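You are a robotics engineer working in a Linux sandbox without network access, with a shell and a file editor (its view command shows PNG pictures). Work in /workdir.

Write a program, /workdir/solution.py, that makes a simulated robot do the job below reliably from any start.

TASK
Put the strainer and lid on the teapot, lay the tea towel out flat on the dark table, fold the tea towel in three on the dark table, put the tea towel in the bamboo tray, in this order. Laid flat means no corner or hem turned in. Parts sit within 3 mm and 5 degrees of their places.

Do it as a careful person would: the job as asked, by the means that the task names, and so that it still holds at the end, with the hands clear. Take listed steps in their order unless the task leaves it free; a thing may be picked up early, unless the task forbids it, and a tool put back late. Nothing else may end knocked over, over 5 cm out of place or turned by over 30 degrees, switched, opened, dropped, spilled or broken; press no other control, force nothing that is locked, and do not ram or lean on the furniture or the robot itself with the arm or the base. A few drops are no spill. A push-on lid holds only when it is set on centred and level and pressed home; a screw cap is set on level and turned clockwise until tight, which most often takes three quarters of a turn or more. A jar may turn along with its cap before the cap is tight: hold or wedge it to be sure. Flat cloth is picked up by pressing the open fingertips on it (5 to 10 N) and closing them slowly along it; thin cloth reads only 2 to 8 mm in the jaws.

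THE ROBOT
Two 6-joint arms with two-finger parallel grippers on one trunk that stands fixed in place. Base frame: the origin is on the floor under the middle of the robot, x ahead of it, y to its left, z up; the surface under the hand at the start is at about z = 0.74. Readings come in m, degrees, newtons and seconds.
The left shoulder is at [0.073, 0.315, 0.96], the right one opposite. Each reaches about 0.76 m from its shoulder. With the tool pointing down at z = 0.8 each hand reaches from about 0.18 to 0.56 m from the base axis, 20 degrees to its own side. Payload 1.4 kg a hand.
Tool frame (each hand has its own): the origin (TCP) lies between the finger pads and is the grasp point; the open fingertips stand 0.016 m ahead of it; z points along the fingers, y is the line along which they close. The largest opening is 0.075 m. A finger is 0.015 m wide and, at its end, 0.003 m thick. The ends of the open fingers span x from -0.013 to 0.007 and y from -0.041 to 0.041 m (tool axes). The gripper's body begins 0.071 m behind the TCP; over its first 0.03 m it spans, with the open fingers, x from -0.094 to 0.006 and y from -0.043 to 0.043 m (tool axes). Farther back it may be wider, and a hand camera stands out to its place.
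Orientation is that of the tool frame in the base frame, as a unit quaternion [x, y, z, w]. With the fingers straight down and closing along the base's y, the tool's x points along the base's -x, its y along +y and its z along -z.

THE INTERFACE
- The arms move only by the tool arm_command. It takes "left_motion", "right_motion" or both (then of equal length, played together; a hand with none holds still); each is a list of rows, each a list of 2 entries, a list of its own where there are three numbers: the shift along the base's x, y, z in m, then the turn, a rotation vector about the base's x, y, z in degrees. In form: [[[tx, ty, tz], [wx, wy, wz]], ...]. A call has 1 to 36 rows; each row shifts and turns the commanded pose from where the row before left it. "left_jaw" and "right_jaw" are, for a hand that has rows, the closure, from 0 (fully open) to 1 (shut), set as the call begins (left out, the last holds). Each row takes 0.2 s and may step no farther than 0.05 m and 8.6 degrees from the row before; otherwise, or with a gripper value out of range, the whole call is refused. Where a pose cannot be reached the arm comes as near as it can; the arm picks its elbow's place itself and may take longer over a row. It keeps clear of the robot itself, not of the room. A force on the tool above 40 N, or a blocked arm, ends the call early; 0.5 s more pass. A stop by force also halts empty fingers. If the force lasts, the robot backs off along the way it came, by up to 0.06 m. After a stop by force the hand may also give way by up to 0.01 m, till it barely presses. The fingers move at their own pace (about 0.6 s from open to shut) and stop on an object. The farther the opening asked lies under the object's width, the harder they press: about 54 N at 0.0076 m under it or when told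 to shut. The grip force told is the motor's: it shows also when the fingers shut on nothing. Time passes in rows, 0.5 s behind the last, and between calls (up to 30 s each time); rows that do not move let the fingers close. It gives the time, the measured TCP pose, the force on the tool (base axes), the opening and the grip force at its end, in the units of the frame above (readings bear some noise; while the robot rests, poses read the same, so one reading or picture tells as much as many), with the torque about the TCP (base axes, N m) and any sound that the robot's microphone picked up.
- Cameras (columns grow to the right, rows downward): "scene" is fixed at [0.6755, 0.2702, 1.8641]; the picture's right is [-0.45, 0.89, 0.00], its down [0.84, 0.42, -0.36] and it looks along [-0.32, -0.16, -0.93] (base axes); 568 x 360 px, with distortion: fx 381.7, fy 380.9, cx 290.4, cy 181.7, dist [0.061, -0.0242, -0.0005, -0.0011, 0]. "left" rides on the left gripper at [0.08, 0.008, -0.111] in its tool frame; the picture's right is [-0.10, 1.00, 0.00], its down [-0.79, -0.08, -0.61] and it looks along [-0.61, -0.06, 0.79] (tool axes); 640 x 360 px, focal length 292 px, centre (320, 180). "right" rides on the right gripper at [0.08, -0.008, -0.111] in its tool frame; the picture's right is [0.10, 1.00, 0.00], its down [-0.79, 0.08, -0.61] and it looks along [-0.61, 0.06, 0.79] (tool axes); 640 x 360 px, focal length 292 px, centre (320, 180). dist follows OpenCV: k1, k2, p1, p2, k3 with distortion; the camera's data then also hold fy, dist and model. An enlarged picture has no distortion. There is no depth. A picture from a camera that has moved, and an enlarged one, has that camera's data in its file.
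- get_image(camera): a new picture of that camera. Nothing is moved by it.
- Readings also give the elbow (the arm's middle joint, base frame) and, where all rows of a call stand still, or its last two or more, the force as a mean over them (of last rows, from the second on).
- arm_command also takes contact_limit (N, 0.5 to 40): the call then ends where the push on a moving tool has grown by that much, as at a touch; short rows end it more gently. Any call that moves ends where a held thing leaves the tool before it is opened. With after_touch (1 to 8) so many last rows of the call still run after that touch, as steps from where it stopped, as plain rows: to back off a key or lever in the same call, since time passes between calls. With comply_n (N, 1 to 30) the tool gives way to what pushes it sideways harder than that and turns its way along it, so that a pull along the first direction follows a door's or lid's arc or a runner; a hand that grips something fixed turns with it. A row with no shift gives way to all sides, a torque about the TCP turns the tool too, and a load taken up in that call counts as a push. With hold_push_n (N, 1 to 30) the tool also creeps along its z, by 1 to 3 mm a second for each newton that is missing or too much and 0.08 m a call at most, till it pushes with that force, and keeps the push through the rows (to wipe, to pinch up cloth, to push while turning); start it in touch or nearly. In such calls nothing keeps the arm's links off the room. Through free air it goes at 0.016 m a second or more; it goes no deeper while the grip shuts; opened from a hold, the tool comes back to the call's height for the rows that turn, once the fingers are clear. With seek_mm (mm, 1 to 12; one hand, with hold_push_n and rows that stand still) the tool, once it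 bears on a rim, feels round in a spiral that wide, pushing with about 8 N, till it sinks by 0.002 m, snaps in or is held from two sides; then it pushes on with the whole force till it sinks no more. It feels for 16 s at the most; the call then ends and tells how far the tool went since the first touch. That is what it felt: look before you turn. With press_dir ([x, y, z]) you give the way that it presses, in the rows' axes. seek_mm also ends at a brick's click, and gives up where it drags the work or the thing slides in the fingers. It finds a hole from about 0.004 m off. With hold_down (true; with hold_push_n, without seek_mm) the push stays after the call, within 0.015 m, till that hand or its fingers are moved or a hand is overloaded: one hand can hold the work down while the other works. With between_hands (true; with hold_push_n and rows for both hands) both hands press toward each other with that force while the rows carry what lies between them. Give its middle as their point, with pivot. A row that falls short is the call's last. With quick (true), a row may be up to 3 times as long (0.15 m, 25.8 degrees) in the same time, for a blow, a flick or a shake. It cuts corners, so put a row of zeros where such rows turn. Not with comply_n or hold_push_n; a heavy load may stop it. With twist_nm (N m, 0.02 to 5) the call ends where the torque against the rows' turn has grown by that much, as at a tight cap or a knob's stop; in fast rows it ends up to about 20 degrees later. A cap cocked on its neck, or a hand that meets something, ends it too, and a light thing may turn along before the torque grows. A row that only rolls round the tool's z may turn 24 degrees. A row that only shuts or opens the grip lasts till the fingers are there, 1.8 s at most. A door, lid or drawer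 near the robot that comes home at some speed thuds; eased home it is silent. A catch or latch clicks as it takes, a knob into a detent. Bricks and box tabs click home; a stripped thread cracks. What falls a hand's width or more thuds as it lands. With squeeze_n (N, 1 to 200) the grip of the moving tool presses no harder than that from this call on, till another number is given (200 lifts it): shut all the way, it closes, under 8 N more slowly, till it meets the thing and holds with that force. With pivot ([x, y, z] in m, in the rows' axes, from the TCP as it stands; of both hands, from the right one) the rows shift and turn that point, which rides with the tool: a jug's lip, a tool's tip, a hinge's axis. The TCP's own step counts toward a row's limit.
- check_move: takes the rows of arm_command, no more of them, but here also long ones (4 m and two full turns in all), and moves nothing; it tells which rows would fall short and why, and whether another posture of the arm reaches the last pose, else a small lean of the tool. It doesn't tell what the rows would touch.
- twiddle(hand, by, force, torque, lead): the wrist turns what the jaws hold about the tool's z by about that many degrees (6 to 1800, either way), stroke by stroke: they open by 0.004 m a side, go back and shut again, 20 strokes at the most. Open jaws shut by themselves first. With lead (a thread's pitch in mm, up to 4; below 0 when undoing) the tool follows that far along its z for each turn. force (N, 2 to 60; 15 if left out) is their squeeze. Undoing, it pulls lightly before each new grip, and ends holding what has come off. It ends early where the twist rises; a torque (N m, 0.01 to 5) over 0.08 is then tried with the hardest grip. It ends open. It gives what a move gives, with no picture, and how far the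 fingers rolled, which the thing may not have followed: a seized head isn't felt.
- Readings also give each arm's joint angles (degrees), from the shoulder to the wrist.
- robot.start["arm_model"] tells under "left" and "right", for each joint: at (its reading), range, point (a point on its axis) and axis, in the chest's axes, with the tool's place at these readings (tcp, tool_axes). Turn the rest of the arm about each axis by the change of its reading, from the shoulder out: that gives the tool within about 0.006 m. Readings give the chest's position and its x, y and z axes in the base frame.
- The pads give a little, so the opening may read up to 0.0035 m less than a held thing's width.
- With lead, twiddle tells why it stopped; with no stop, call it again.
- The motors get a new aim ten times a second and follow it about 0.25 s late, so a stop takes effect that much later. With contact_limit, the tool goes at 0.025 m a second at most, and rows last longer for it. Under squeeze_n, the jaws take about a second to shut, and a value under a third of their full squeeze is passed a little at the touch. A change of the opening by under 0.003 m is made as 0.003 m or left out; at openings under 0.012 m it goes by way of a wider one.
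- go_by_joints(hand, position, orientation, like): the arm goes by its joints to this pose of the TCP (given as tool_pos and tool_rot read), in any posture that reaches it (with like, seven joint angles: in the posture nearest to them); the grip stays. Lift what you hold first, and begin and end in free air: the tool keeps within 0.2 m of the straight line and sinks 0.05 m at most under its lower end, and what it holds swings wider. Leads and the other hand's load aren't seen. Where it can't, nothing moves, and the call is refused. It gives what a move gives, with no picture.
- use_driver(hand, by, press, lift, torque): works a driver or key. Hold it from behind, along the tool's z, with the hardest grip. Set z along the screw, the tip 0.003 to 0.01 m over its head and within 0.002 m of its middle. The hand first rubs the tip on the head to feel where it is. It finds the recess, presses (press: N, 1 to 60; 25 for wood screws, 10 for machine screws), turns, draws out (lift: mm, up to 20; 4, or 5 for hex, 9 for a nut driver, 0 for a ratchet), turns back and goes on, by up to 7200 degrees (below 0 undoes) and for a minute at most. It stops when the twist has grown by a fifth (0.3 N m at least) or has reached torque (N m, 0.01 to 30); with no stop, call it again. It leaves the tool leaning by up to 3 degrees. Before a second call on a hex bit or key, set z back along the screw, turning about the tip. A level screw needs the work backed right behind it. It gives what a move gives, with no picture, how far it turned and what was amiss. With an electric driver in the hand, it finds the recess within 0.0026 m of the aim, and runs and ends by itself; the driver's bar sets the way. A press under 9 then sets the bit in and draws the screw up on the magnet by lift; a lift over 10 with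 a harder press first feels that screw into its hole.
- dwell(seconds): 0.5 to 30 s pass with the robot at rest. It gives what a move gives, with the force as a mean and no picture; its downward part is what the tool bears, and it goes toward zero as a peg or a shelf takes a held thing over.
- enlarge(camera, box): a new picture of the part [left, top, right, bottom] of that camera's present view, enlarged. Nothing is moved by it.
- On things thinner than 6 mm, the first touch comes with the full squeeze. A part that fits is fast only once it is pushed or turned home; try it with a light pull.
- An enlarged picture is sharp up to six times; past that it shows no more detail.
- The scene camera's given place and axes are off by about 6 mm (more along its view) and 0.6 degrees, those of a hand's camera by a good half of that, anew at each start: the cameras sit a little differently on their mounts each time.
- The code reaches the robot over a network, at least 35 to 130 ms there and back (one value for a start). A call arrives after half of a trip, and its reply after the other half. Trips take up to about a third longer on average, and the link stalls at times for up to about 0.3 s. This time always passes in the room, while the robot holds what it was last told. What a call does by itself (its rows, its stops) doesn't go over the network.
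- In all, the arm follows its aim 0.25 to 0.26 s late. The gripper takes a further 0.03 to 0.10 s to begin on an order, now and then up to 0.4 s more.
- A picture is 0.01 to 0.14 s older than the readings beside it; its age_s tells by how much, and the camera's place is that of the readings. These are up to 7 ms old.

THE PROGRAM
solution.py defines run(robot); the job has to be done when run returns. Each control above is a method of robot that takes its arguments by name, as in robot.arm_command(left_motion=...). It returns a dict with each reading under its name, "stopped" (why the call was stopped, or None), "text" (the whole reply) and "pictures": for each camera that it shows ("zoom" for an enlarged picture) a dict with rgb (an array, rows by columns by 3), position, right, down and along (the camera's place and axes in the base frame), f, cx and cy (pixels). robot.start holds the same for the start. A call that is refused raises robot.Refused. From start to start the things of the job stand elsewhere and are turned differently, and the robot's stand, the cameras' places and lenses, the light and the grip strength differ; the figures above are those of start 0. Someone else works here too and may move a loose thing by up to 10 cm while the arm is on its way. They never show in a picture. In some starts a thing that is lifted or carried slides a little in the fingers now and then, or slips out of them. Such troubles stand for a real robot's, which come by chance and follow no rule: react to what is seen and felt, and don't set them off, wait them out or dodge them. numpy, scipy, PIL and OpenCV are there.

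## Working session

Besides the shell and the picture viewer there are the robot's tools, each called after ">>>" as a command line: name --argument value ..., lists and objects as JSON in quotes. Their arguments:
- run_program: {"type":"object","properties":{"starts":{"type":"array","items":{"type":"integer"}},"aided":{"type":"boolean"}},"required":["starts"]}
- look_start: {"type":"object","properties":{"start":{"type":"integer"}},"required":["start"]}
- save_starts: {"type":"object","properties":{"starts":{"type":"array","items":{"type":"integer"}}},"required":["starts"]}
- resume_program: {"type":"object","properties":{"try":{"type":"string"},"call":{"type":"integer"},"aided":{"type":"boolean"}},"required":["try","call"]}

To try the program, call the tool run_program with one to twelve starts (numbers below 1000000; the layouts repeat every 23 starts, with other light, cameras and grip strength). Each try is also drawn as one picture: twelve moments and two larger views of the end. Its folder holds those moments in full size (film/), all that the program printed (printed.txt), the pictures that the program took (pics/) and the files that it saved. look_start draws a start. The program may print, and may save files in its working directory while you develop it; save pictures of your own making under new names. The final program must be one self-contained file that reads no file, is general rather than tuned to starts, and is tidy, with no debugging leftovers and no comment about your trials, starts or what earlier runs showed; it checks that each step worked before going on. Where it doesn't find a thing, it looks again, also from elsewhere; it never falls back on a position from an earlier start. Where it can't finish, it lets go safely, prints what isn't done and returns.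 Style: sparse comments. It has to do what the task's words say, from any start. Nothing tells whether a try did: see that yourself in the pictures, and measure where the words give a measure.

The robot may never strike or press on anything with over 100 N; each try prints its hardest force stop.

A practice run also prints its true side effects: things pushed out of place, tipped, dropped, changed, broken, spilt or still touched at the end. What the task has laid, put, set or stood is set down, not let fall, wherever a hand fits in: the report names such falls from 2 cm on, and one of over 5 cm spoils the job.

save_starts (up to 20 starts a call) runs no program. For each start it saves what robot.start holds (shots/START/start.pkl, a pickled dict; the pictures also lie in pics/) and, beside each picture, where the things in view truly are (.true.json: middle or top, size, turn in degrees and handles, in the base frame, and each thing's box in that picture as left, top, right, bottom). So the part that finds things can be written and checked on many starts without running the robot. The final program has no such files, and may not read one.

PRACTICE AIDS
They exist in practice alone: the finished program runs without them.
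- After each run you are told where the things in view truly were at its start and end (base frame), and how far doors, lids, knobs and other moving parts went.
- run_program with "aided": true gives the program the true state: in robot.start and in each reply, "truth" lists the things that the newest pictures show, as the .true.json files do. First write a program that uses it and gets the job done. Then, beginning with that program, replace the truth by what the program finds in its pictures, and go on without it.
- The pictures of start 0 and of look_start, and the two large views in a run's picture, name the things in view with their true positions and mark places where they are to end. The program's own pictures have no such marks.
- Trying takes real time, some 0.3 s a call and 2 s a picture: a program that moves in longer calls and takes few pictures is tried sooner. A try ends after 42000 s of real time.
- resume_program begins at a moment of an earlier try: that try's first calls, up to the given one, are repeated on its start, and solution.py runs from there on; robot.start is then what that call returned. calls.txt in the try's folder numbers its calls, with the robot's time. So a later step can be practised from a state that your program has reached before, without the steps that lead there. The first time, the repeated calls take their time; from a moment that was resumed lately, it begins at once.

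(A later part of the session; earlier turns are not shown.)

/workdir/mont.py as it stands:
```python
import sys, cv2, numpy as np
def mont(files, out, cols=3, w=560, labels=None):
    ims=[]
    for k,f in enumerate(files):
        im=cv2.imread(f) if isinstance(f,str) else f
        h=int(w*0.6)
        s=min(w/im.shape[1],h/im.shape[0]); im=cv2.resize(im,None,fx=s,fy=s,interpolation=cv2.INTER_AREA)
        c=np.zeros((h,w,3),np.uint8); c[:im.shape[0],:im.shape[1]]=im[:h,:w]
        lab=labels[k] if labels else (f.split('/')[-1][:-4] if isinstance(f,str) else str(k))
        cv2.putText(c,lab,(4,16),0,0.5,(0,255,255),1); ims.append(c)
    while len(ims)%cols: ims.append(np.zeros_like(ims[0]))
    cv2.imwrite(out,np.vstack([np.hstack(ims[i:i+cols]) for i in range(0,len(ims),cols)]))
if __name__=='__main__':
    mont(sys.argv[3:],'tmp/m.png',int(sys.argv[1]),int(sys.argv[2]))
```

```bash
cd /workdir && cat src/f_towel.py src/z_run.py exp/_dev.py exp/e15.py exp/e16.py
```

```text
class Towel:
    """Spreads, folds and stows the towel."""

    HOVER = TABLE + 0.12
    LET_GO = 0.045
    THIRD = 0.133
    PINCHES = (0.015, 90), (0.012, 0), (0.027, 90)

    def __init__(self, rig, room, planner):
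        self.rig, self.room, self.planner = rig, room, planner
        self.grips, self.missed = {}, []
        self.luck = np.random.default_rng(1)

    def find(self):
        """The towel as it lies, with the hands out of the way; it looks again with them elsewhere."""
        for way in range(3):
            self.planner.park(way=way)
            if shape := self.look():
                return shape
        raise Failure("the tea towel is not to be seen")

    def look(self):
        whole = self.rig.look("scene")
        if not self.grips:
            self.room.survey(whole)
        grid = Grid([0.05, -0.9], [0.95, 0.9], 0.004)
        blue = whole.sample(Colours(whole.rgb, 0.6).blue.astype(np.float32), grid.points()) > 0.5
        parts = blobs(morph(morph(blue, cv2.MORPH_CLOSE, 5), cv2.MORPH_OPEN, 2), 200)
        if not parts:
            return None
        cells = grid.place(np.argwhere(morph(parts[0], cv2.MORPH_DILATE, 10)))
        view = self.rig.close_up("scene", np.c_[cells, np.full(len(cells), TABLE)])
        shape = Shape(view, Grid(cells.min(0), cells.max(0), 0.001))
        return shape if shape.area > 0.005 else None

    def ways(self, corner):
        """Ways to pinch a corner, each a place and the line along which the fingers close."""
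        return [(corner.tip + inset * corner.inward, heading(bearing(corner.inward) + angle)) for inset, angle in self.PINCHES]

    def pinch(self, ways, closure=0.5, slack=30.0, least=0.0008, press=6):
        """Pinches the cloth up with each hand named, trying its ways in turn; lets go if one hand has no luck."""
        rig, spots = self.rig, {}

        def pose(h, z):
            floor = TABLE + 0.006 * (self.room.off_tray(spots[h][0]) < 0)
            return at(spots[h][0], floor + z) - TIP * rots[h][:, 2], rots[h]

        def pressed(h):
            pos, rot = pose(h, -0.006)
            return pos - rig.arms[h].give(pos, rot, press * UP), rot

        for k, tries in enumerate(zip(*ways.values())):
            hands = [h for h in ways if h not in self.grips]
            spots.update({h: way for h, way in zip(ways, tries) if h in hands})
            rots, jaws = self.planner.grips(spots, slack)[0], dict.fromkeys(hands, closure)
            if k:
                rig.move({h: [(rig.pos(h) + 0.015 * UP, rig.rot(h))] for h in hands}, step=0.04)
            elif self.planner.travel({h: (at(spots[h][0], self.HOVER), rots[h]) for h in hands}, jaws=jaws):
                for h in hands:
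                    rig.sight(h)
            else:
                break
            rig.move({h: [pose(h, 0.022)] for h in hands}, step=0.04, jaws=jaws)
            rig.settle(hands)
            rig.move({h: [pose(h, 0), pressed(h)] for h in hands}, step=0.012)
            self.shot(hands, k, 'open')
            rig.jaws(dict.fromkeys(hands, 1), rows=2)
            self.shot(hands, k, 'shut')
            self.grips.update({h: rots[h] for h in hands if rig.width(h) >= least})
            if len(self.grips) == len(ways):
                self.missed = []
                return True
        self.missed += [spots[h][0] for h in ways if h not in self.grips]
        self.grips = rots
        self.release()
        return False

    def holds(self):
        return all(self.rig.width(h) > 0.0005 for h in self.grips)

    def release(self):
        hands, self.grips = list(self.grips), {}
        self.rig.jaws(dict.fromkeys(hands, 0.3))
        self.rig.settle(hands)
        self.rig.shift({h: 0.05 * UP for h in hands}, step=0.025)

    def carry(self, tips, ends, **options):
        """Takes the held cloth along a path, going on after a stop unless it has slipped."""
        for _ in range(3):
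            stopped = self.planner.follow(tips, ends, **options)
            if not self.holds():
                break
            gaps = np.max([norm(np.array(points) - self.rig.tip(h)) for h, points in tips.items()], 0)
            if not stopped or gaps[-1] < 0.02:
                return
            tips = {h: points[min(gaps.argmin() + 1, len(points) - 1):] for h, points in tips.items()}
        raise Mishap

    def put_down(self):
        """Lowers whatever is still held and lets go."""
        rig = self.rig
        for h in [h for h in self.grips if rig.width(h) <= 0.0005]:
            del self.grips[h]
            rig.jaws({h: 0.3})
        if self.grips:
            spots = self.plot(list(self.grips), 0.2 * (len(self.grips) - 1), 0.2, 0.2, 0.1, range(-90, 91, 30))[0]
            idle = [h for h in HANDS if h not in self.grips]
            if idle:
                self.planner.park(idle)
            self.planner.follow({h: [at(p, max(rig.tip(h)[2], TABLE + 0.1)), at(p, TABLE + 0.02)] for h, p in spots.items()}, self.grips)
            self.release()

    def stretch(self):
        """Draws the hands apart until the cloth is taut, eases off, and returns its span."""
        rig = self.rig
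        rig.settle()
        while self.holds():
            line = rig.tip("left") - rig.tip("right")
            lag = (rig.aim["left"][0] - rig.aim["right"][0] - rig.reading("left")[0] + rig.reading("right")[0]) @ unit(line)
            if lag > 0.026:
                by = unit(line) * (lag - 0.004) / 2
                rig.shift({"left": -by, "right": by})
                rig.settle()
            if lag > 0.026 or norm(line) > 0.42 or rig.shift({h: SIDE[h] * 0.018 * unit(line) for h in HANDS}):
                return norm(rig.tip("left") - rig.tip("right"))
        raise Mishap

    def reach(self, hand, spot, most=0.52):
        radius = norm(spot - self.rig.arms[hand].base)
        return (over(radius, most, 0.06) + over(radius, most - 0.2, 0.5) + over(-radius, -0.25, 0.06)
                + over(-spot[..., 0], -0.26, 0.025))

    def access(self, hand, spot):
        """The cost of pinching or letting go at a place."""
        return (self.reach(hand, spot) + over(-self.room.off_things(spot), -0.07, 0.04)
                + over(-abs(self.room.off_tray(spot)), -0.03, 0.025) + over(-self.room.on_table(spot), -0.02, 0.012))

    def plot(self, hands, span, run, width, border, angles, extra=None):
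        """Where to lay hanging cloth: the hands' last places and the way in which it trails."""
        room = self.room
        x, y, angle = np.meshgrid(room.near + np.arange(0.025, 0.43, 0.015), np.arange(-0.6, 0.61, 0.015), list(angles))
        middle, trail = np.c_[x.ravel(), y.ravel()], heading(angle.ravel())
        across = left_of(trail) * np.sign(trail[:, :1])
        cost = 0
        for h in hands:
            spot = middle + SIDE[h] * span / 2 * across
            cost = cost + self.access(h, spot) + self.reach(h, spot + trail * run, 0.7)
        for spot, radius, _ in room.solids():
            a, b = dot(spot - middle, trail), dot(spot - middle, across)
            gap = np.hypot(np.maximum(abs(a - run / 2) - run / 2, 0), np.maximum(abs(b) - width / 2, 0)) - radius
            cost = cost + over(-gap, -0.04, 0.025)
        keep = np.argsort(cost)[:6000]
        middle, trail, across, cost = middle[keep], trail[keep], across[keep], cost[keep]
        cover = [(a, b) for a in np.linspace(0, run, 9) for b in np.linspace(-width / 2, width / 2, 5)]
        cloth = middle[:, None] + np.array(cover) @ np.stack([trail, across], 1)
        cost = cost + over(-room.on_table(cloth).min(1), -border, 0.015)
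        k = (cost + (extra(middle, trail, room.off_tray(cloth)) if extra else 0)).argmin()
        return {h: middle[k] + SIDE[h] * span / 2 * across[k] for h in hands}, trail[k]

    def far_reach(self, spots, shift):
        """The cost of holding the towel high up, a shift away from the hands' places."""
        return sum(over(norm(p + shift - self.rig.arms[h].base), 0.73, 0.012) + over((p + shift)[..., 0], self.room.far - 0.06, 0.012)
                   for h, p in spots.items())

    def flat_plot(self, span):
        """The place for laying the towel flat by a short hem."""
        def extra(middle, trail, tray):
            spots = {h: middle + SIDE[h] * span / 2 * left_of(trail) for h in HANDS}
            return ((1 - trail[:, 0]) / 0.03 + over(-tray.min(1), -0.04, 0.02) + 0.5 * self.far_reach(spots, 0.42 * trail)
                    + sum(over(-p[:, 0], -0.285, 0.025) for p in spots.values()))

        return self.plot(HANDS, span, 0.4, 0.3, 0.04, range(-12, 13, 4), extra)

    def diagonal_plot(self, span):
        """The place for laying the towel, doubled along a diagonal, so that a short hem is easy to take next."""
        def extra(middle, trail, tray):
            onward = []
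            for h in HANDS:
                end, peak = (middle - SIDE[h] * a * left_of(trail) + b * trail for a, b in ((span / 2, 0), (span / 2 - 0.15, 0.22)))
                onward.append(self.access(h, end) + self.access(OTHER[h], peak) + over(-self.planner.off_arm(h, end, peak), -0.23, 0.03))
            return np.min(onward, 0) + (tray < 0).mean(1)

        return self.plot(HANDS, span, 0.27, span + 0.03, 0.015, range(140, 221, 10), extra)

    def turned(self, was, now):
        """The hands' turns that keep each pinch as it was made when the cloth's direction changes."""
        return {h: turn([0, 0, bearing(now[h]) - bearing(was[h])]) @ rot for h, rot in self.grips.items()}

    def sweep(self, spots, trail, way, ends, **options):
        """Carries the cloth through points given by distance along the trail and height."""
        self.carry({h: [at(p + trail * a, TABLE + z) for a, z in way] for h, p in spots.items()}, ends, **options)

    def lay(self, spots, trail, length, drag, ends, floor=0.0):
        """Lowers hanging cloth while drawing it along, and lets go."""
        self.sweep(spots, trail, [(length + drag, length + 0.03 + floor)], ends)
        self.rig.call("dwell", seconds=0.8)
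        way = np.array([(length + drag - 0.08, length - 0.03), (drag + 0.07, 0.07), (0.03, 0.04), (0, 0.008)])
        self.sweep(spots, trail, way + [0, floor], ends, step=0.04)
        self.release()

    def lay_flat(self, span, was):
        """Takes the towel, hanging by a short hem, out as far as the arms reach and lays it back toward the robot."""
        spots, trail = self.flat_plot(span)
        ends = self.turned(was, {h: trail - SIDE[h] * left_of(trail) for h in HANDS})
        runs = np.arange(0.39, 0.451, 0.005)
        run = max(runs[self.far_reach(spots, trail * runs[:, None]) < 0.5], default=0.39)
        self.sweep(spots, trail, [(run, 0.425)], ends, ease=5)
        self.snap('hung')
        way = np.array([(0.85, 0.385), (0.6, 0.3), (0.31, 0.2), (0.11, 0.1), (0, self.LET_GO)]) * [run, 1]
        self.sweep(spots, trail, way, ends, step=0.04, ease=2)
        self.snap('low')
        self.release()

    def trail_out(self, hand, corner):
        """Hangs the towel by one corner and trails it out on the table."""
        def extra(middle, trail, tray):
            return self.access(OTHER[hand], middle + trail * 0.47) + 0.5 * (tray < 0).mean(1)

        spots, trail = self.plot([hand], 0, 0.5, 0.2, 0.05, -SIDE[hand] * np.arange(45, 136, 15), extra)
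        ends = self.turned({hand: corner.inward}, {hand: trail})
        start = spots[hand] + trail * 0.5
        self.carry({hand: [at(corner.tip, TABLE + 0.15), at((corner.tip + start) / 2, TABLE + 0.45)]}, ends)
        self.lay(spots, trail, 0.47, 0.03, ends)

    def spread_by(self, corners):
        """Hangs the towel between two corners, feels which they are, and lays it down."""
        was = {h: c.inward for h, c in corners.items()}
        spots, trail = self.flat_plot(min(norm(corners["left"].tip - corners["right"].tip) - 0.05, 0.27))
        apart = min(norm(corners["left"].tip - corners["right"].tip) - 0.05, 0.38)
        middle = (spots["left"] + spots["right"]) / 2 + 0.1 * trail
        self.carry({h: [at(self.rig.tip(h), TABLE + 0.1), at(middle + [0, SIDE[h] * apart / 2], TABLE + 0.42)] for h in HANDS},
                   self.turned(was, {h: [0.8, -SIDE[h]] for h in HANDS}))
        span = self.stretch()
        if span < 0.33:
            return self.lay_flat(span, was)
        if span < 0.415:
            spots, trail = self.plot(HANDS, span, 0.37, span + 0.03, 0.06, range(-30, 31, 10), lambda *plot: 2 * (plot[2] < 0).mean(1))
            return self.lay(spots, trail, 0.29, 0.08, self.turned(was, {h: trail - SIDE[h] * left_of(trail) for h in HANDS}), 0.025)
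        spots, trail = self.diagonal_plot(span)
        self.lay(spots, trail, 0.23, 0.11, self.turned(was, {h: SIDE[h] * left_of(trail) for h in HANDS}))

    def options(self, shape):
        """Corners for one hand or for both, with how much lifting them should open the towel."""
        corners = shape.corners()
        corners = [c._replace(trust=max(c.trust, 0.8)) if any(norm(c.tip - d.tip) > 0.44 for d in corners) else c for c in corners]
        if shape.area > 0.085:
            corners = [c for c in corners if c.trust > 0.6]
            corners += [c for c in shape.box_corners() if all(norm(c.tip - d.tip) > 0.03 for d in corners)]
        extent = norm(shape.hull - shape.middle).max()
        for h in HANDS:
            edge = shape.outline[self.access(h, shape.outline).argmin()]
            for c in corners + [Corner(edge, unit(shape.about(edge, 0.04).mean(0) - edge), 0, False)]:
                yield (0.2 * c.trust + 0.1 * norm(c.tip - shape.middle) / extent) * np.interp(shape.area, [0.035, 0.06], [1, 0.3]), {h: c}
        crumpled = np.interp(shape.area, [0.048, 0.058], [1, 0])
        for a, b in itertools.permutations(corners, 2):
            apart = norm(a.tip - b.tip)
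            if shape.area < 0.027 or apart < 0.19 or a.tip[1] < b.tip[1] - 0.08:
                continue
            behind = (shape.cells - a.tip) @ left_of(unit(a.tip - b.tip))
            astride = np.interp(min((behind > 0.02).sum(), (behind < -0.02).sum()) * shape.grid.cell ** 2, [0.0003, 0.0015], [0, 1])
            if apart < 0.33:
                worth = np.interp(apart, [0.19, 0.24], [0.4, 1]) * (1.6 if shape.hemmed(a, b) else 1 - 0.7 * astride * (1 - crumpled))
                worth *= np.interp(behind.mean(), [0, 0.06], [1, 0.7])
            elif apart < 0.44:
                worth = 0.1 + 0.65 * max(crumpled, astride * (shape.area < 0.064))
            else:
                worth = 0.2 + 0.5 * max(crumpled, astride)
            yield worth * a.trust * b.trust, {"left": a, "right": b}

    def choose(self, shape):
        def burden(pick):
            return sum(0.15 * self.access(h, self.ways(c)[0][0]) + 0.1 * sum(norm(c.tip - p) < 0.04 for p in self.missed)
                       for h, c in pick.items())

        options = sorted(((worth - burden(pick), pick) for worth, pick in self.options(shape)), key=lambda o: -o[0])[:10]
        return max(options, key=lambda o: o[0] + self.luck.normal(0, 0.015)
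                   - 0.06 * self.planner.grips({h: self.ways(c)[0] for h, c in o[1].items()})[1])[1]

    def open_up(self, shape):
        pick = self.choose(shape)
        if self.pinch({h: self.ways(c) for h, c in pick.items()}):
            self.spread_by(pick) if len(pick) == 2 else self.trail_out(*pick.popitem())

    def fold(self, shape):
        """Lifts the near hem and lays the towel back and forth in three layers."""
        axis = shape.box()[1]
        corners = {h: Corner(tip, unit(axis - SIDE[h] * left_of(axis)), 1, True) for h, tip in shape.ends(-axis).items()}
        if not self.pinch({h: self.ways(c) for h, c in corners.items()}):
            return False
        half = norm(corners["left"].tip - corners["right"].tip) / 2 - 0.014
        middle = (corners["left"].tip + corners["right"].tip) / 2 + 0.011 * axis
        middle = middle + axis * (max(self.room.near, 0.25) + 0.02 - middle[0])
        self.sweep({h: middle + SIDE[h] * half * left_of(axis) for h in HANDS}, axis, [(0.01, 0.06), (0, 0.245)], self.grips, step=0.035)
        shape = self.look()
        if shape is None:
            raise Mishap
        far = shape.ends(axis)
        across = unit(far["left"] - far["right"])
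        if abs(norm(far["left"] - far["right"]) - 0.29) > 0.03:
            raise Mishap
        hem = {h: (far["left"] + far["right"]) / 2 + SIDE[h] * half * across for h in HANDS}
        way = [(self.THIRD - 0.01, 0.255), (-0.02, 0.115), (0.02, 0.1), (self.THIRD - 0.04, 0.045), (self.THIRD - 0.011, 0.018)]
        self.sweep(hem, left_of(across), way, self.grips, step=0.03)
        self.release()
        return True

    def lies_ready(self, shape):
        """Whether flat cloth lies free on the table, with its near hem within reach of both hands."""
        room, axis = self.room, shape.box()[1]
        free = min(room.on_table(shape.hull).min(), room.off_tray(shape.outline).min(), room.off_things(shape.outline).min())
        return free > 0 and axis[0] > 0.9 and all(self.access(h, tip + 0.012 * axis) < 2.5 for h, tip in shape.ends(-axis).items())

    def folded(self, shape):
        _, _, length, width = shape.box()
        return 0.255 < length < 0.33 and 0.11 < width < 0.175 and 0.031 < shape.area < 0.05

    def stowed(self, shape):
        return self.folded(shape) and self.room.off_tray(shape.hull).max() < 0.002

    def stow(self, shape, variant=0):
        """Hangs the folded towel by all layers of one end and lays it along the tray."""
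        middle, axis, length, _ = shape.box()
        axis = axis * np.sign(axis[1])
        end = middle - axis * length / 2
        spot = end + 0.026 * axis
        if not self.pinch({"right": ([(spot, left_of(axis)), (spot, axis)] * 3)[variant:variant + 4]}, 0, 12, 0.0068, 9):
            return False
        self.snap('pinched')
        centre, trail, _ = self.room.tray
        spots = {"right": centre - 0.125 * trail}
        ends = self.turned({"right": axis}, {"right": trail})
        self.carry({"right": [at(spot + 0.01 * axis, TABLE + 0.1), at(spot + 0.05 * axis, TABLE + 0.32)]}, self.grips, step=0.035)
        self.snap('hung')
        self.lay(spots, trail, 0.28, 0.06, ends, floor=0.006)
        return True

    def finish(self, seconds):
        """Does whichever step the towel's state calls for, until it lies folded in the tray."""
        stage = "laid out flat"
        while self.rig.state["t"] < seconds:
            shape = self.find()
            try:
                if stage != "laid out flat" and self.stowed(shape):
                    return
                if stage != "laid out flat" and self.folded(shape):
                    stage = "put in the tray"
                    self.stow(shape, self.variant)
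                    continue
                stage, faults = "laid out flat", shape.faults()
                if faults == [] and self.lies_ready(shape):
                    stage = "folded"
                    self.fold(shape)
                else:
                    self.open_up(shape)
            except Mishap:
                self.put_down()
        raise Failure(f"the tea towel is not {stage}")


def run(robot):
    rig, room = Rig(robot), Room()
    planner = Planner(rig, room)
    teapot, towel = Teapot(rig, room, planner), Towel(rig, room, planner)
    rig.rise()
    room.survey(rig.look("scene"))
    rig.calibrate()
    planner.park(["right"])
    for part in teapot.PARTS:
        teapot.place(part)
    rig.jaws({teapot.HAND: 0}, squeeze_n=200)
    towel.finish(1500)

import time as _time, json as _json, pickle as _pk, builtins as _b
np.set_printoptions(precision=4, suppress=True, linewidth=200)
_T0=_time.time(); _LOG=[]; _RIG=[]
def print(*a,**k):
    with open('log.txt','a') as f: _b.print(*a,**k,file=f)
def truth(rig,name,reply=None):
    for t in (reply or rig.state).get('truth',[]):
        if t['name']==name: return t
def keep(rig,tag,view,**extra):
    _LOG.append(dict(tag=tag,view=dict(view.__dict__),t=rig.state['t'],call=rig.calls,**extra)); return view
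def dump(robot): _pk.dump(dict(log=_LOG,start={k:v for k,v in robot.start.items() if k!='pictures'}),open('log.pkl','wb'))
def rep(rig,tag,hands=HANDS):
    s=rig.state
    print(f"[{tag}] t={s['t']} {(s['stopped'] or '')[:70]}", *[f"| {h[0]}: {rig.tip(h).round(3)} F={rig.force(h).round(0)} w={rig.width(h)*1000:.1f}" for h in hands])
def tow(t):
    if t: print('    truth',np.round(t['own_corners'],3).tolist(),'open',t['lies_open'],'top',t['top_z'])
_call=Rig.call
def _counted(self,name,**a):
    self.calls=getattr(self,'calls',0)+1
    if not _RIG: _RIG.append(self)
    t0=self.state['t']; r=_call(self,name,**a); self.last=r
    if name=='arm_command':
        with open('moves.txt','a') as f:
            hs=[h for h in HANDS if h+'_motion' in a]
            _b.print(self.calls,f"t={r['t']:.0f} n={len(a[hs[0]+'_motion'])}",*[f"| {h[0]} tip={self.tip(h).round(3)} lag={((self.aim[h][0]+np.sum([x[0] for x in a[h+'_motion']],0)-self.reading(h)[0])*1000).round(0)} z={self.rot(h)[:,2].round(1)} F={self.force(h).round(0)} w={self.width(h)*1000:.1f}/{r[h+'_gripper_force']:.0f}" for h in hs],'STOP '+r['stopped'] if r['stopped'] else '',*['!!'+l for l in r['text'].split('\n') if 'out of reach' in l or 'leant' in l or 'thud' in l],file=f)
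    return r
Rig.call=_counted
def _snap(T,tag):
    rig=T.rig; p=np.mean([rig.tip(h) for h in T.grips],0)
    pts=np.array([[p[0]+a,p[1]+b,z] for a in(-.15,.15) for b in(-.22,.22) for z in(TABLE,p[2])])
    keep(rig,'~'+tag,rig.close_up('scene',pts)); rep(rig,tag,list(T.grips))
Towel.snap=_snap
_look=Towel.look
def _klook(T):
    cu=T.rig.close_up; rig=T.rig
    def f(*a):
        v=cu(*a); keep(rig,'held' if T.grips else 'look',v,truth=truth(rig,'tea towel',rig.last),room={k:v for k,v in T.room.__dict__.items() if k!='cloth'}); return v
    rig.close_up=f
    try: s=_look(T)
    finally: del rig.close_up
    if s:
        fl=s.faults(); print(f"LOOK {sum(e['tag']=='look' for e in _LOG)-1}{'h' if T.grips else ''} t={rig.state['t']:.0f} real={_time.time()-_T0:.0f} call={rig.calls} area={s.area:.3f} box={np.round(s.box()[2:],3)} faults={fl and len(fl)}",'ready' if fl is not None and T.lies_ready(s) else ''); tow(_LOG[-1]['truth'])
    return s
Towel.look=_klook
def _trace(cls,name,after=None,show=lambda r:r):
    f=getattr(cls,name)
    def g(self,*a,**k):
        n=len(_LOG)
        try: r=f(self,*a,**k)
        except Mishap:
            print('  ',name,'MISHAP t',self.rig.state['t']); raise
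        print('  ',name,'->',show(r),'t',self.rig.state['t'])
        if cls is Towel and name not in('choose','stretch','pinch','spread_by'):
            for e in [e for e in _LOG[:n] if e['tag']=='look'][-1:]: e['did']=e.get('did','')+name+' '
        if after: after(self,r)
        return r
    setattr(cls,name,g)
def _note(T,pick): _LOG[-1]['pick']={h:tuple(c) for h,c in pick.items()}
_trace(Towel,'choose',_note,lambda r:{h[0]:(c.tip.round(2),round(float(c.trust),2),c.flat) for h,c in r.items()})
_trace(Towel,'stretch',show=lambda r:round(r,3))
for _n in ('lay_flat','lay','trail_out','fold','stow','put_down'): _trace(Towel,_n)
_jaws=Rig.jaws
def _kjaws(rig,c,**k):
    z0={h:(rig.tip(h)[2],rig.force(h)[2],np.degrees(np.arccos(-rig.rot(h)[2,2])),rig.width(h)) for h in c}
    r=_jaws(rig,c,**k)
    for h in c:
        if c[h]==1: print('    SHUT',h[0],'z=%.3f F=%.0f lean=%.0f open=%.0f'%(*z0[h][:3],z0[h][3]*1000),'w=%.1f'%(rig.width(h)*1000),getattr(rig,'kind',{}).get(h,''))
    return r
Rig.jaws=_kjaws
def _shot(T,hands,k,tag):
    rig=T.rig; rig.kind={h:(k,T.names[h][k],T.flat[h]) for h in hands} if T.names else {}
    for h in hands:
        if T.names and T.flat[h] and tag=='shut':
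            v=rig.look(h,[213,100,427,220]); keep(rig,'hand',v,hand=h,kind=rig.kind[h],w=rig.width(h),tip=rig.tip(h))
Towel.shot=_shot; Towel.names=None
_find=Round.find
def _kfind(self,view,middle,*a,least=0.38,**k):
    r=_find(self,view,middle,*a,least=-1,**k); n=[x for x in ('POT','BELLY','FLANGE','STRAINER','LID') if globals()[x] is self][0]
    print('      find',n,((r.middle-middle)*1000).round(1),np.degrees(r.axis[:2]).round(1),round(r.share,2),'' if r.share>least else 'NONE')
    if _RIG and r.share<least+.05 and sum(e['tag']==n for e in _LOG)<12: keep(_RIG[0],n,view,middle=middle,args=(a,k))
    return r if r.share>least else None
Round.find=_kfind
def tr(rig,tag):
    if 'truth' in rig.robot.start:
        r=rig.call('get_image',camera='scene')
        print('   TEA',tag,'t',rig.state['t'],*[(t['name'][-4:],t['centre'],t['tilt']) for t in r.get('truth',[]) if t['name'] in('teapot','tea strainer','teapot lid')])
for _n in ('take','align','insert','move_aside'): _trace(Teapot,_n)
_trace(Teapot,'put_on',lambda K,r:tr(K.rig,'put'))
_trace(Teapot,'survey',lambda K,r:(print('    ',K.room.parts,K.room.pot),tr(K.rig,'survey')))
_run=run
def guarded(f):
    def run(robot):
        import traceback
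        try: f(robot)
        except BaseException: print(traceback.format_exc())
        finally: dump(robot)
    return run
def limit(seconds):
    f=Towel.finish; Towel.finish=lambda T,s:f(T,seconds)
limit(380)
@guarded
def run(robot):
    Towel.variant=int(robot.start['pictures']['scene']['position'][0]*1e4)%2
    _run(robot); print('DONE')
STY=dict(B=(.015,90),T=(.012,0),P=(.014,45),Q=(.014,135),R=(.017,65),S=(.017,115),D=(.027,90))
_rng=np.random.default_rng(int(_time.time()*1e3)%100000)
_pinch=Towel.pinch; _ways=Towel.ways; _made={}
def _w(T,c):
    w=_ways(T,c); _made[id(w)]=c; return w
def _p(T,ways,*a):
    T.names=None
    if not a:
        T.names={}; T.flat={}
        for h in ways:
            c=_made[id(ways[h])]; rest=[_rng.choice(list(g)) for g in _rng.permutation(['T','PQ','RS','D'])]
            T.names[h]=['B']+rest[:3] if not(T.again and _rng.random()<.5) else rest[:1]+['B']+rest[1:3]
            T.flat[h]=bool(c.flat); ways[h]=[(c.tip+STY[n][0]*c.inward,heading(bearing(c.inward)+STY[n][1])) for n in T.names[h]]
    r=_pinch(T,ways,*a)
    for e in [e for e in _LOG if e['tag']=='look'][-1:]: e['names']=T.names
    return r
Towel.pinch=_p; Towel.ways=_w; Towel.again=False
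@guarded
def run(robot):
    seed=int(robot.start['pictures']['scene']['position'][0]*1e4)
    Towel.variant=seed%2
    rig, room = Rig(robot), Room()
    planner = Planner(rig, room); towel=Towel(rig, room, planner)
    rig.rise(); room.survey(rig.look("scene")); rig.calibrate()
    if seed//2%3==0:
        def ready(shape): towel.again=True; return False
        towel.lies_ready=ready; print('RELAY')
    towel.finish(360); print('DONE')
```

```bash
cd /workdir && ls && ls runs 2>/dev/null | tail -5; cat dev.py sheet.py t41.py
```

```text
build.py
dev.py
ed.py
exp
lg.sh
mont.py
pics
runs
sheet.py
shots
solution.py
src
start0
t1.py
t10.py
t11.py
t12.py
t13.py
t14.py
t15.py
t16.py
t17.py
t18.py
t19.py
t2.py
t20.py
t21.py
t22.py
t23.py
t24.py
t25.py
t26.py
t27.py
t28.py
t29.py
t3.py
t30.py
t31.py
t32.py
t33.py
t34.py
t35.py
t36.py
t37.py
t38.py
t39.py
t4.py
t40.py
t41.py
t42.py
t43.py
t44.py
t45.py
t46.py
t47.py
t5.py
t6.py
t7.py
t8.py
t9.py
t_ik.py
tags.py
tmp
020_start265
020_start268
020_start272
020_start273
020_start274
import glob,pickle,sys,json,time
for _p in sorted(glob.glob('/workdir/src/*.py')):
    exec(compile(open(_p).read(),_p,'exec'))
from mont import mont
np.set_printoptions(precision=4, suppress=True, linewidth=200)
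def mkview(d):
    v=View.__new__(View); v.__dict__.update(d); return v
def load(run):
    L=pickle.load(open(f'/workdir/runs/{run}/log.pkl','rb'))
    for e in L['log']:
        if 'view' in e: e['v']=mkview(e['view'])
    return L
def pic(path):
    d=json.load(open(path[:-4]+'.json')); d['rgb']=cv2.imread(path)[...,::-1]; return View(d)
def bgr(im): return np.ascontiguousarray(im[...,::-1])
# python3 sheet.py RUNNO starts... : ortho views (robot at bottom, +y left) with picks; env W (px), C (columns), R (a:b looks)
from dev import *
import os
def ortho(e,cell):
    mid=(e['room']['ends'].mean() if 'room' in e else 0)
    G=Grid((0.17,mid-.55),(0.8,mid+.33),cell); im=bgr(e['v'].sample(e['v'].rgb,G.points(0.743))).copy()
    ix=lambda p:tuple(int(round(a)) for a in G.index(p)[::-1])
    for h,c in e.get('pick',{}).items(): cv2.circle(im,ix(c[0]+c[1]*0.015),int(0.016/cell),(0,0,255) if h=='right' else (0,255,0),2)
    return np.ascontiguousarray(im[::-1,::-1])
def crop(e,W):
    t=e.get('truth'); v=e['v']; c=v.point(np.array(v.rgb.shape[1::-1])/2,TABLE)[:2]
    G=Grid(c-[.26,.29],c+[.26,.29],.58/W); im=bgr(v.sample(v.rgb,G.points(0.743))).copy(); ix=lambda p:tuple(int(round(a)) for a in G.index(p)[::-1])
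    for h,k in e.get('pick',{}).items(): cv2.circle(im,ix(k[0]+k[1]*0.015),int(0.018/G.cell),(0,0,255) if h=='right' else (0,255,0),2)
    return cv2.resize(np.ascontiguousarray(im[::-1,::-1]),(W,int(W*.9)))
if __name__=='__main__':
    run=sys.argv[1]; rows=[]; W=int(os.environ.get('W',170)); C=int(os.environ.get('C',11)); R=slice(*[int(x) if x else None for x in os.environ.get('R',':').split(':')])
    for s in sys.argv[2:]:
        ims=[]
        for i,e in list(enumerate(e for e in load(f'{run}_start{s}')['log'] if e['tag']=='look'))[R]:
            im=crop(e,W); t=e.get('truth'); did=''.join(w[0] if w!='lay_flat' else 'F' for w in e.get('did','').split()).replace('lt','t')
            cv2.putText(im,f"{s}.{i} {t['lies_open'] if t else ''} {did}",(3,12),0,0.42,(0,255,255),1); ims.append(im)
        for i in range(0,len(ims),C): rows.append(np.hstack((ims[i:i+C]+[0*ims[0]]*C)[:C]))
    cv2.imwrite('tmp/m.png',np.vstack(rows))
# re-run Towel.choose on logged looks: python3 t41.py RUN starts -> sheet
from sheet import *
from multiprocessing import Pool
def one(s):
    L=load(f'{sys.argv[1]}_start{s}'); start=dict(L['start']); start['pictures']={}
    class R: pass
    r=R(); r.start=start; rig=Rig(r); ims=[]
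    for i,e in list(enumerate(e for e in L['log'] if e['tag']=='look'))[slice(*[int(x) if x else None for x in os.environ.get('R',':').split(':')])]:
        room=Room(); room.__dict__.update(e['room']); T=Towel(rig,room,Planner(rig,room)); v=e['v']
        c=v.point(np.array(v.rgb.shape[1::-1])/2,TABLE)[:2]; sh=Shape(v,Grid(c-.33,c+.33,.001))
        e['pick']={h:tuple(k) for h,k in T.choose(sh).items()}; im=crop(e,W); fl=sh.faults()
        cv2.putText(im,f"{s}.{i} {sh.area:.3f} {fl and len(fl)}",(3,12),0,0.42,(0,255,255),1); ims.append(im)
    return [np.hstack((ims[i:i+C]+[0*ims[0]]*C)[:C]) for i in range(0,len(ims),C)]
W=int(os.environ.get('W',150)); C=int(os.environ.get('C',12))
if __name__=='__main__': cv2.imwrite('tmp/m.png',np.vstack(sum(Pool(2).map(one,sys.argv[2:]),[])))
```

```bash
cd /workdir && ls runs | grep ^020 | tr '\n' ' '; W=150 C=13 python3 sheet.py 020 253 254 256 258 260 261 262 265 268 272 273 274
```

```text
020_start253 020_start254 020_start256 020_start258 020_start260 020_start261 020_start262 020_start265 020_start268 020_start272 020_start273 020_start274 
```

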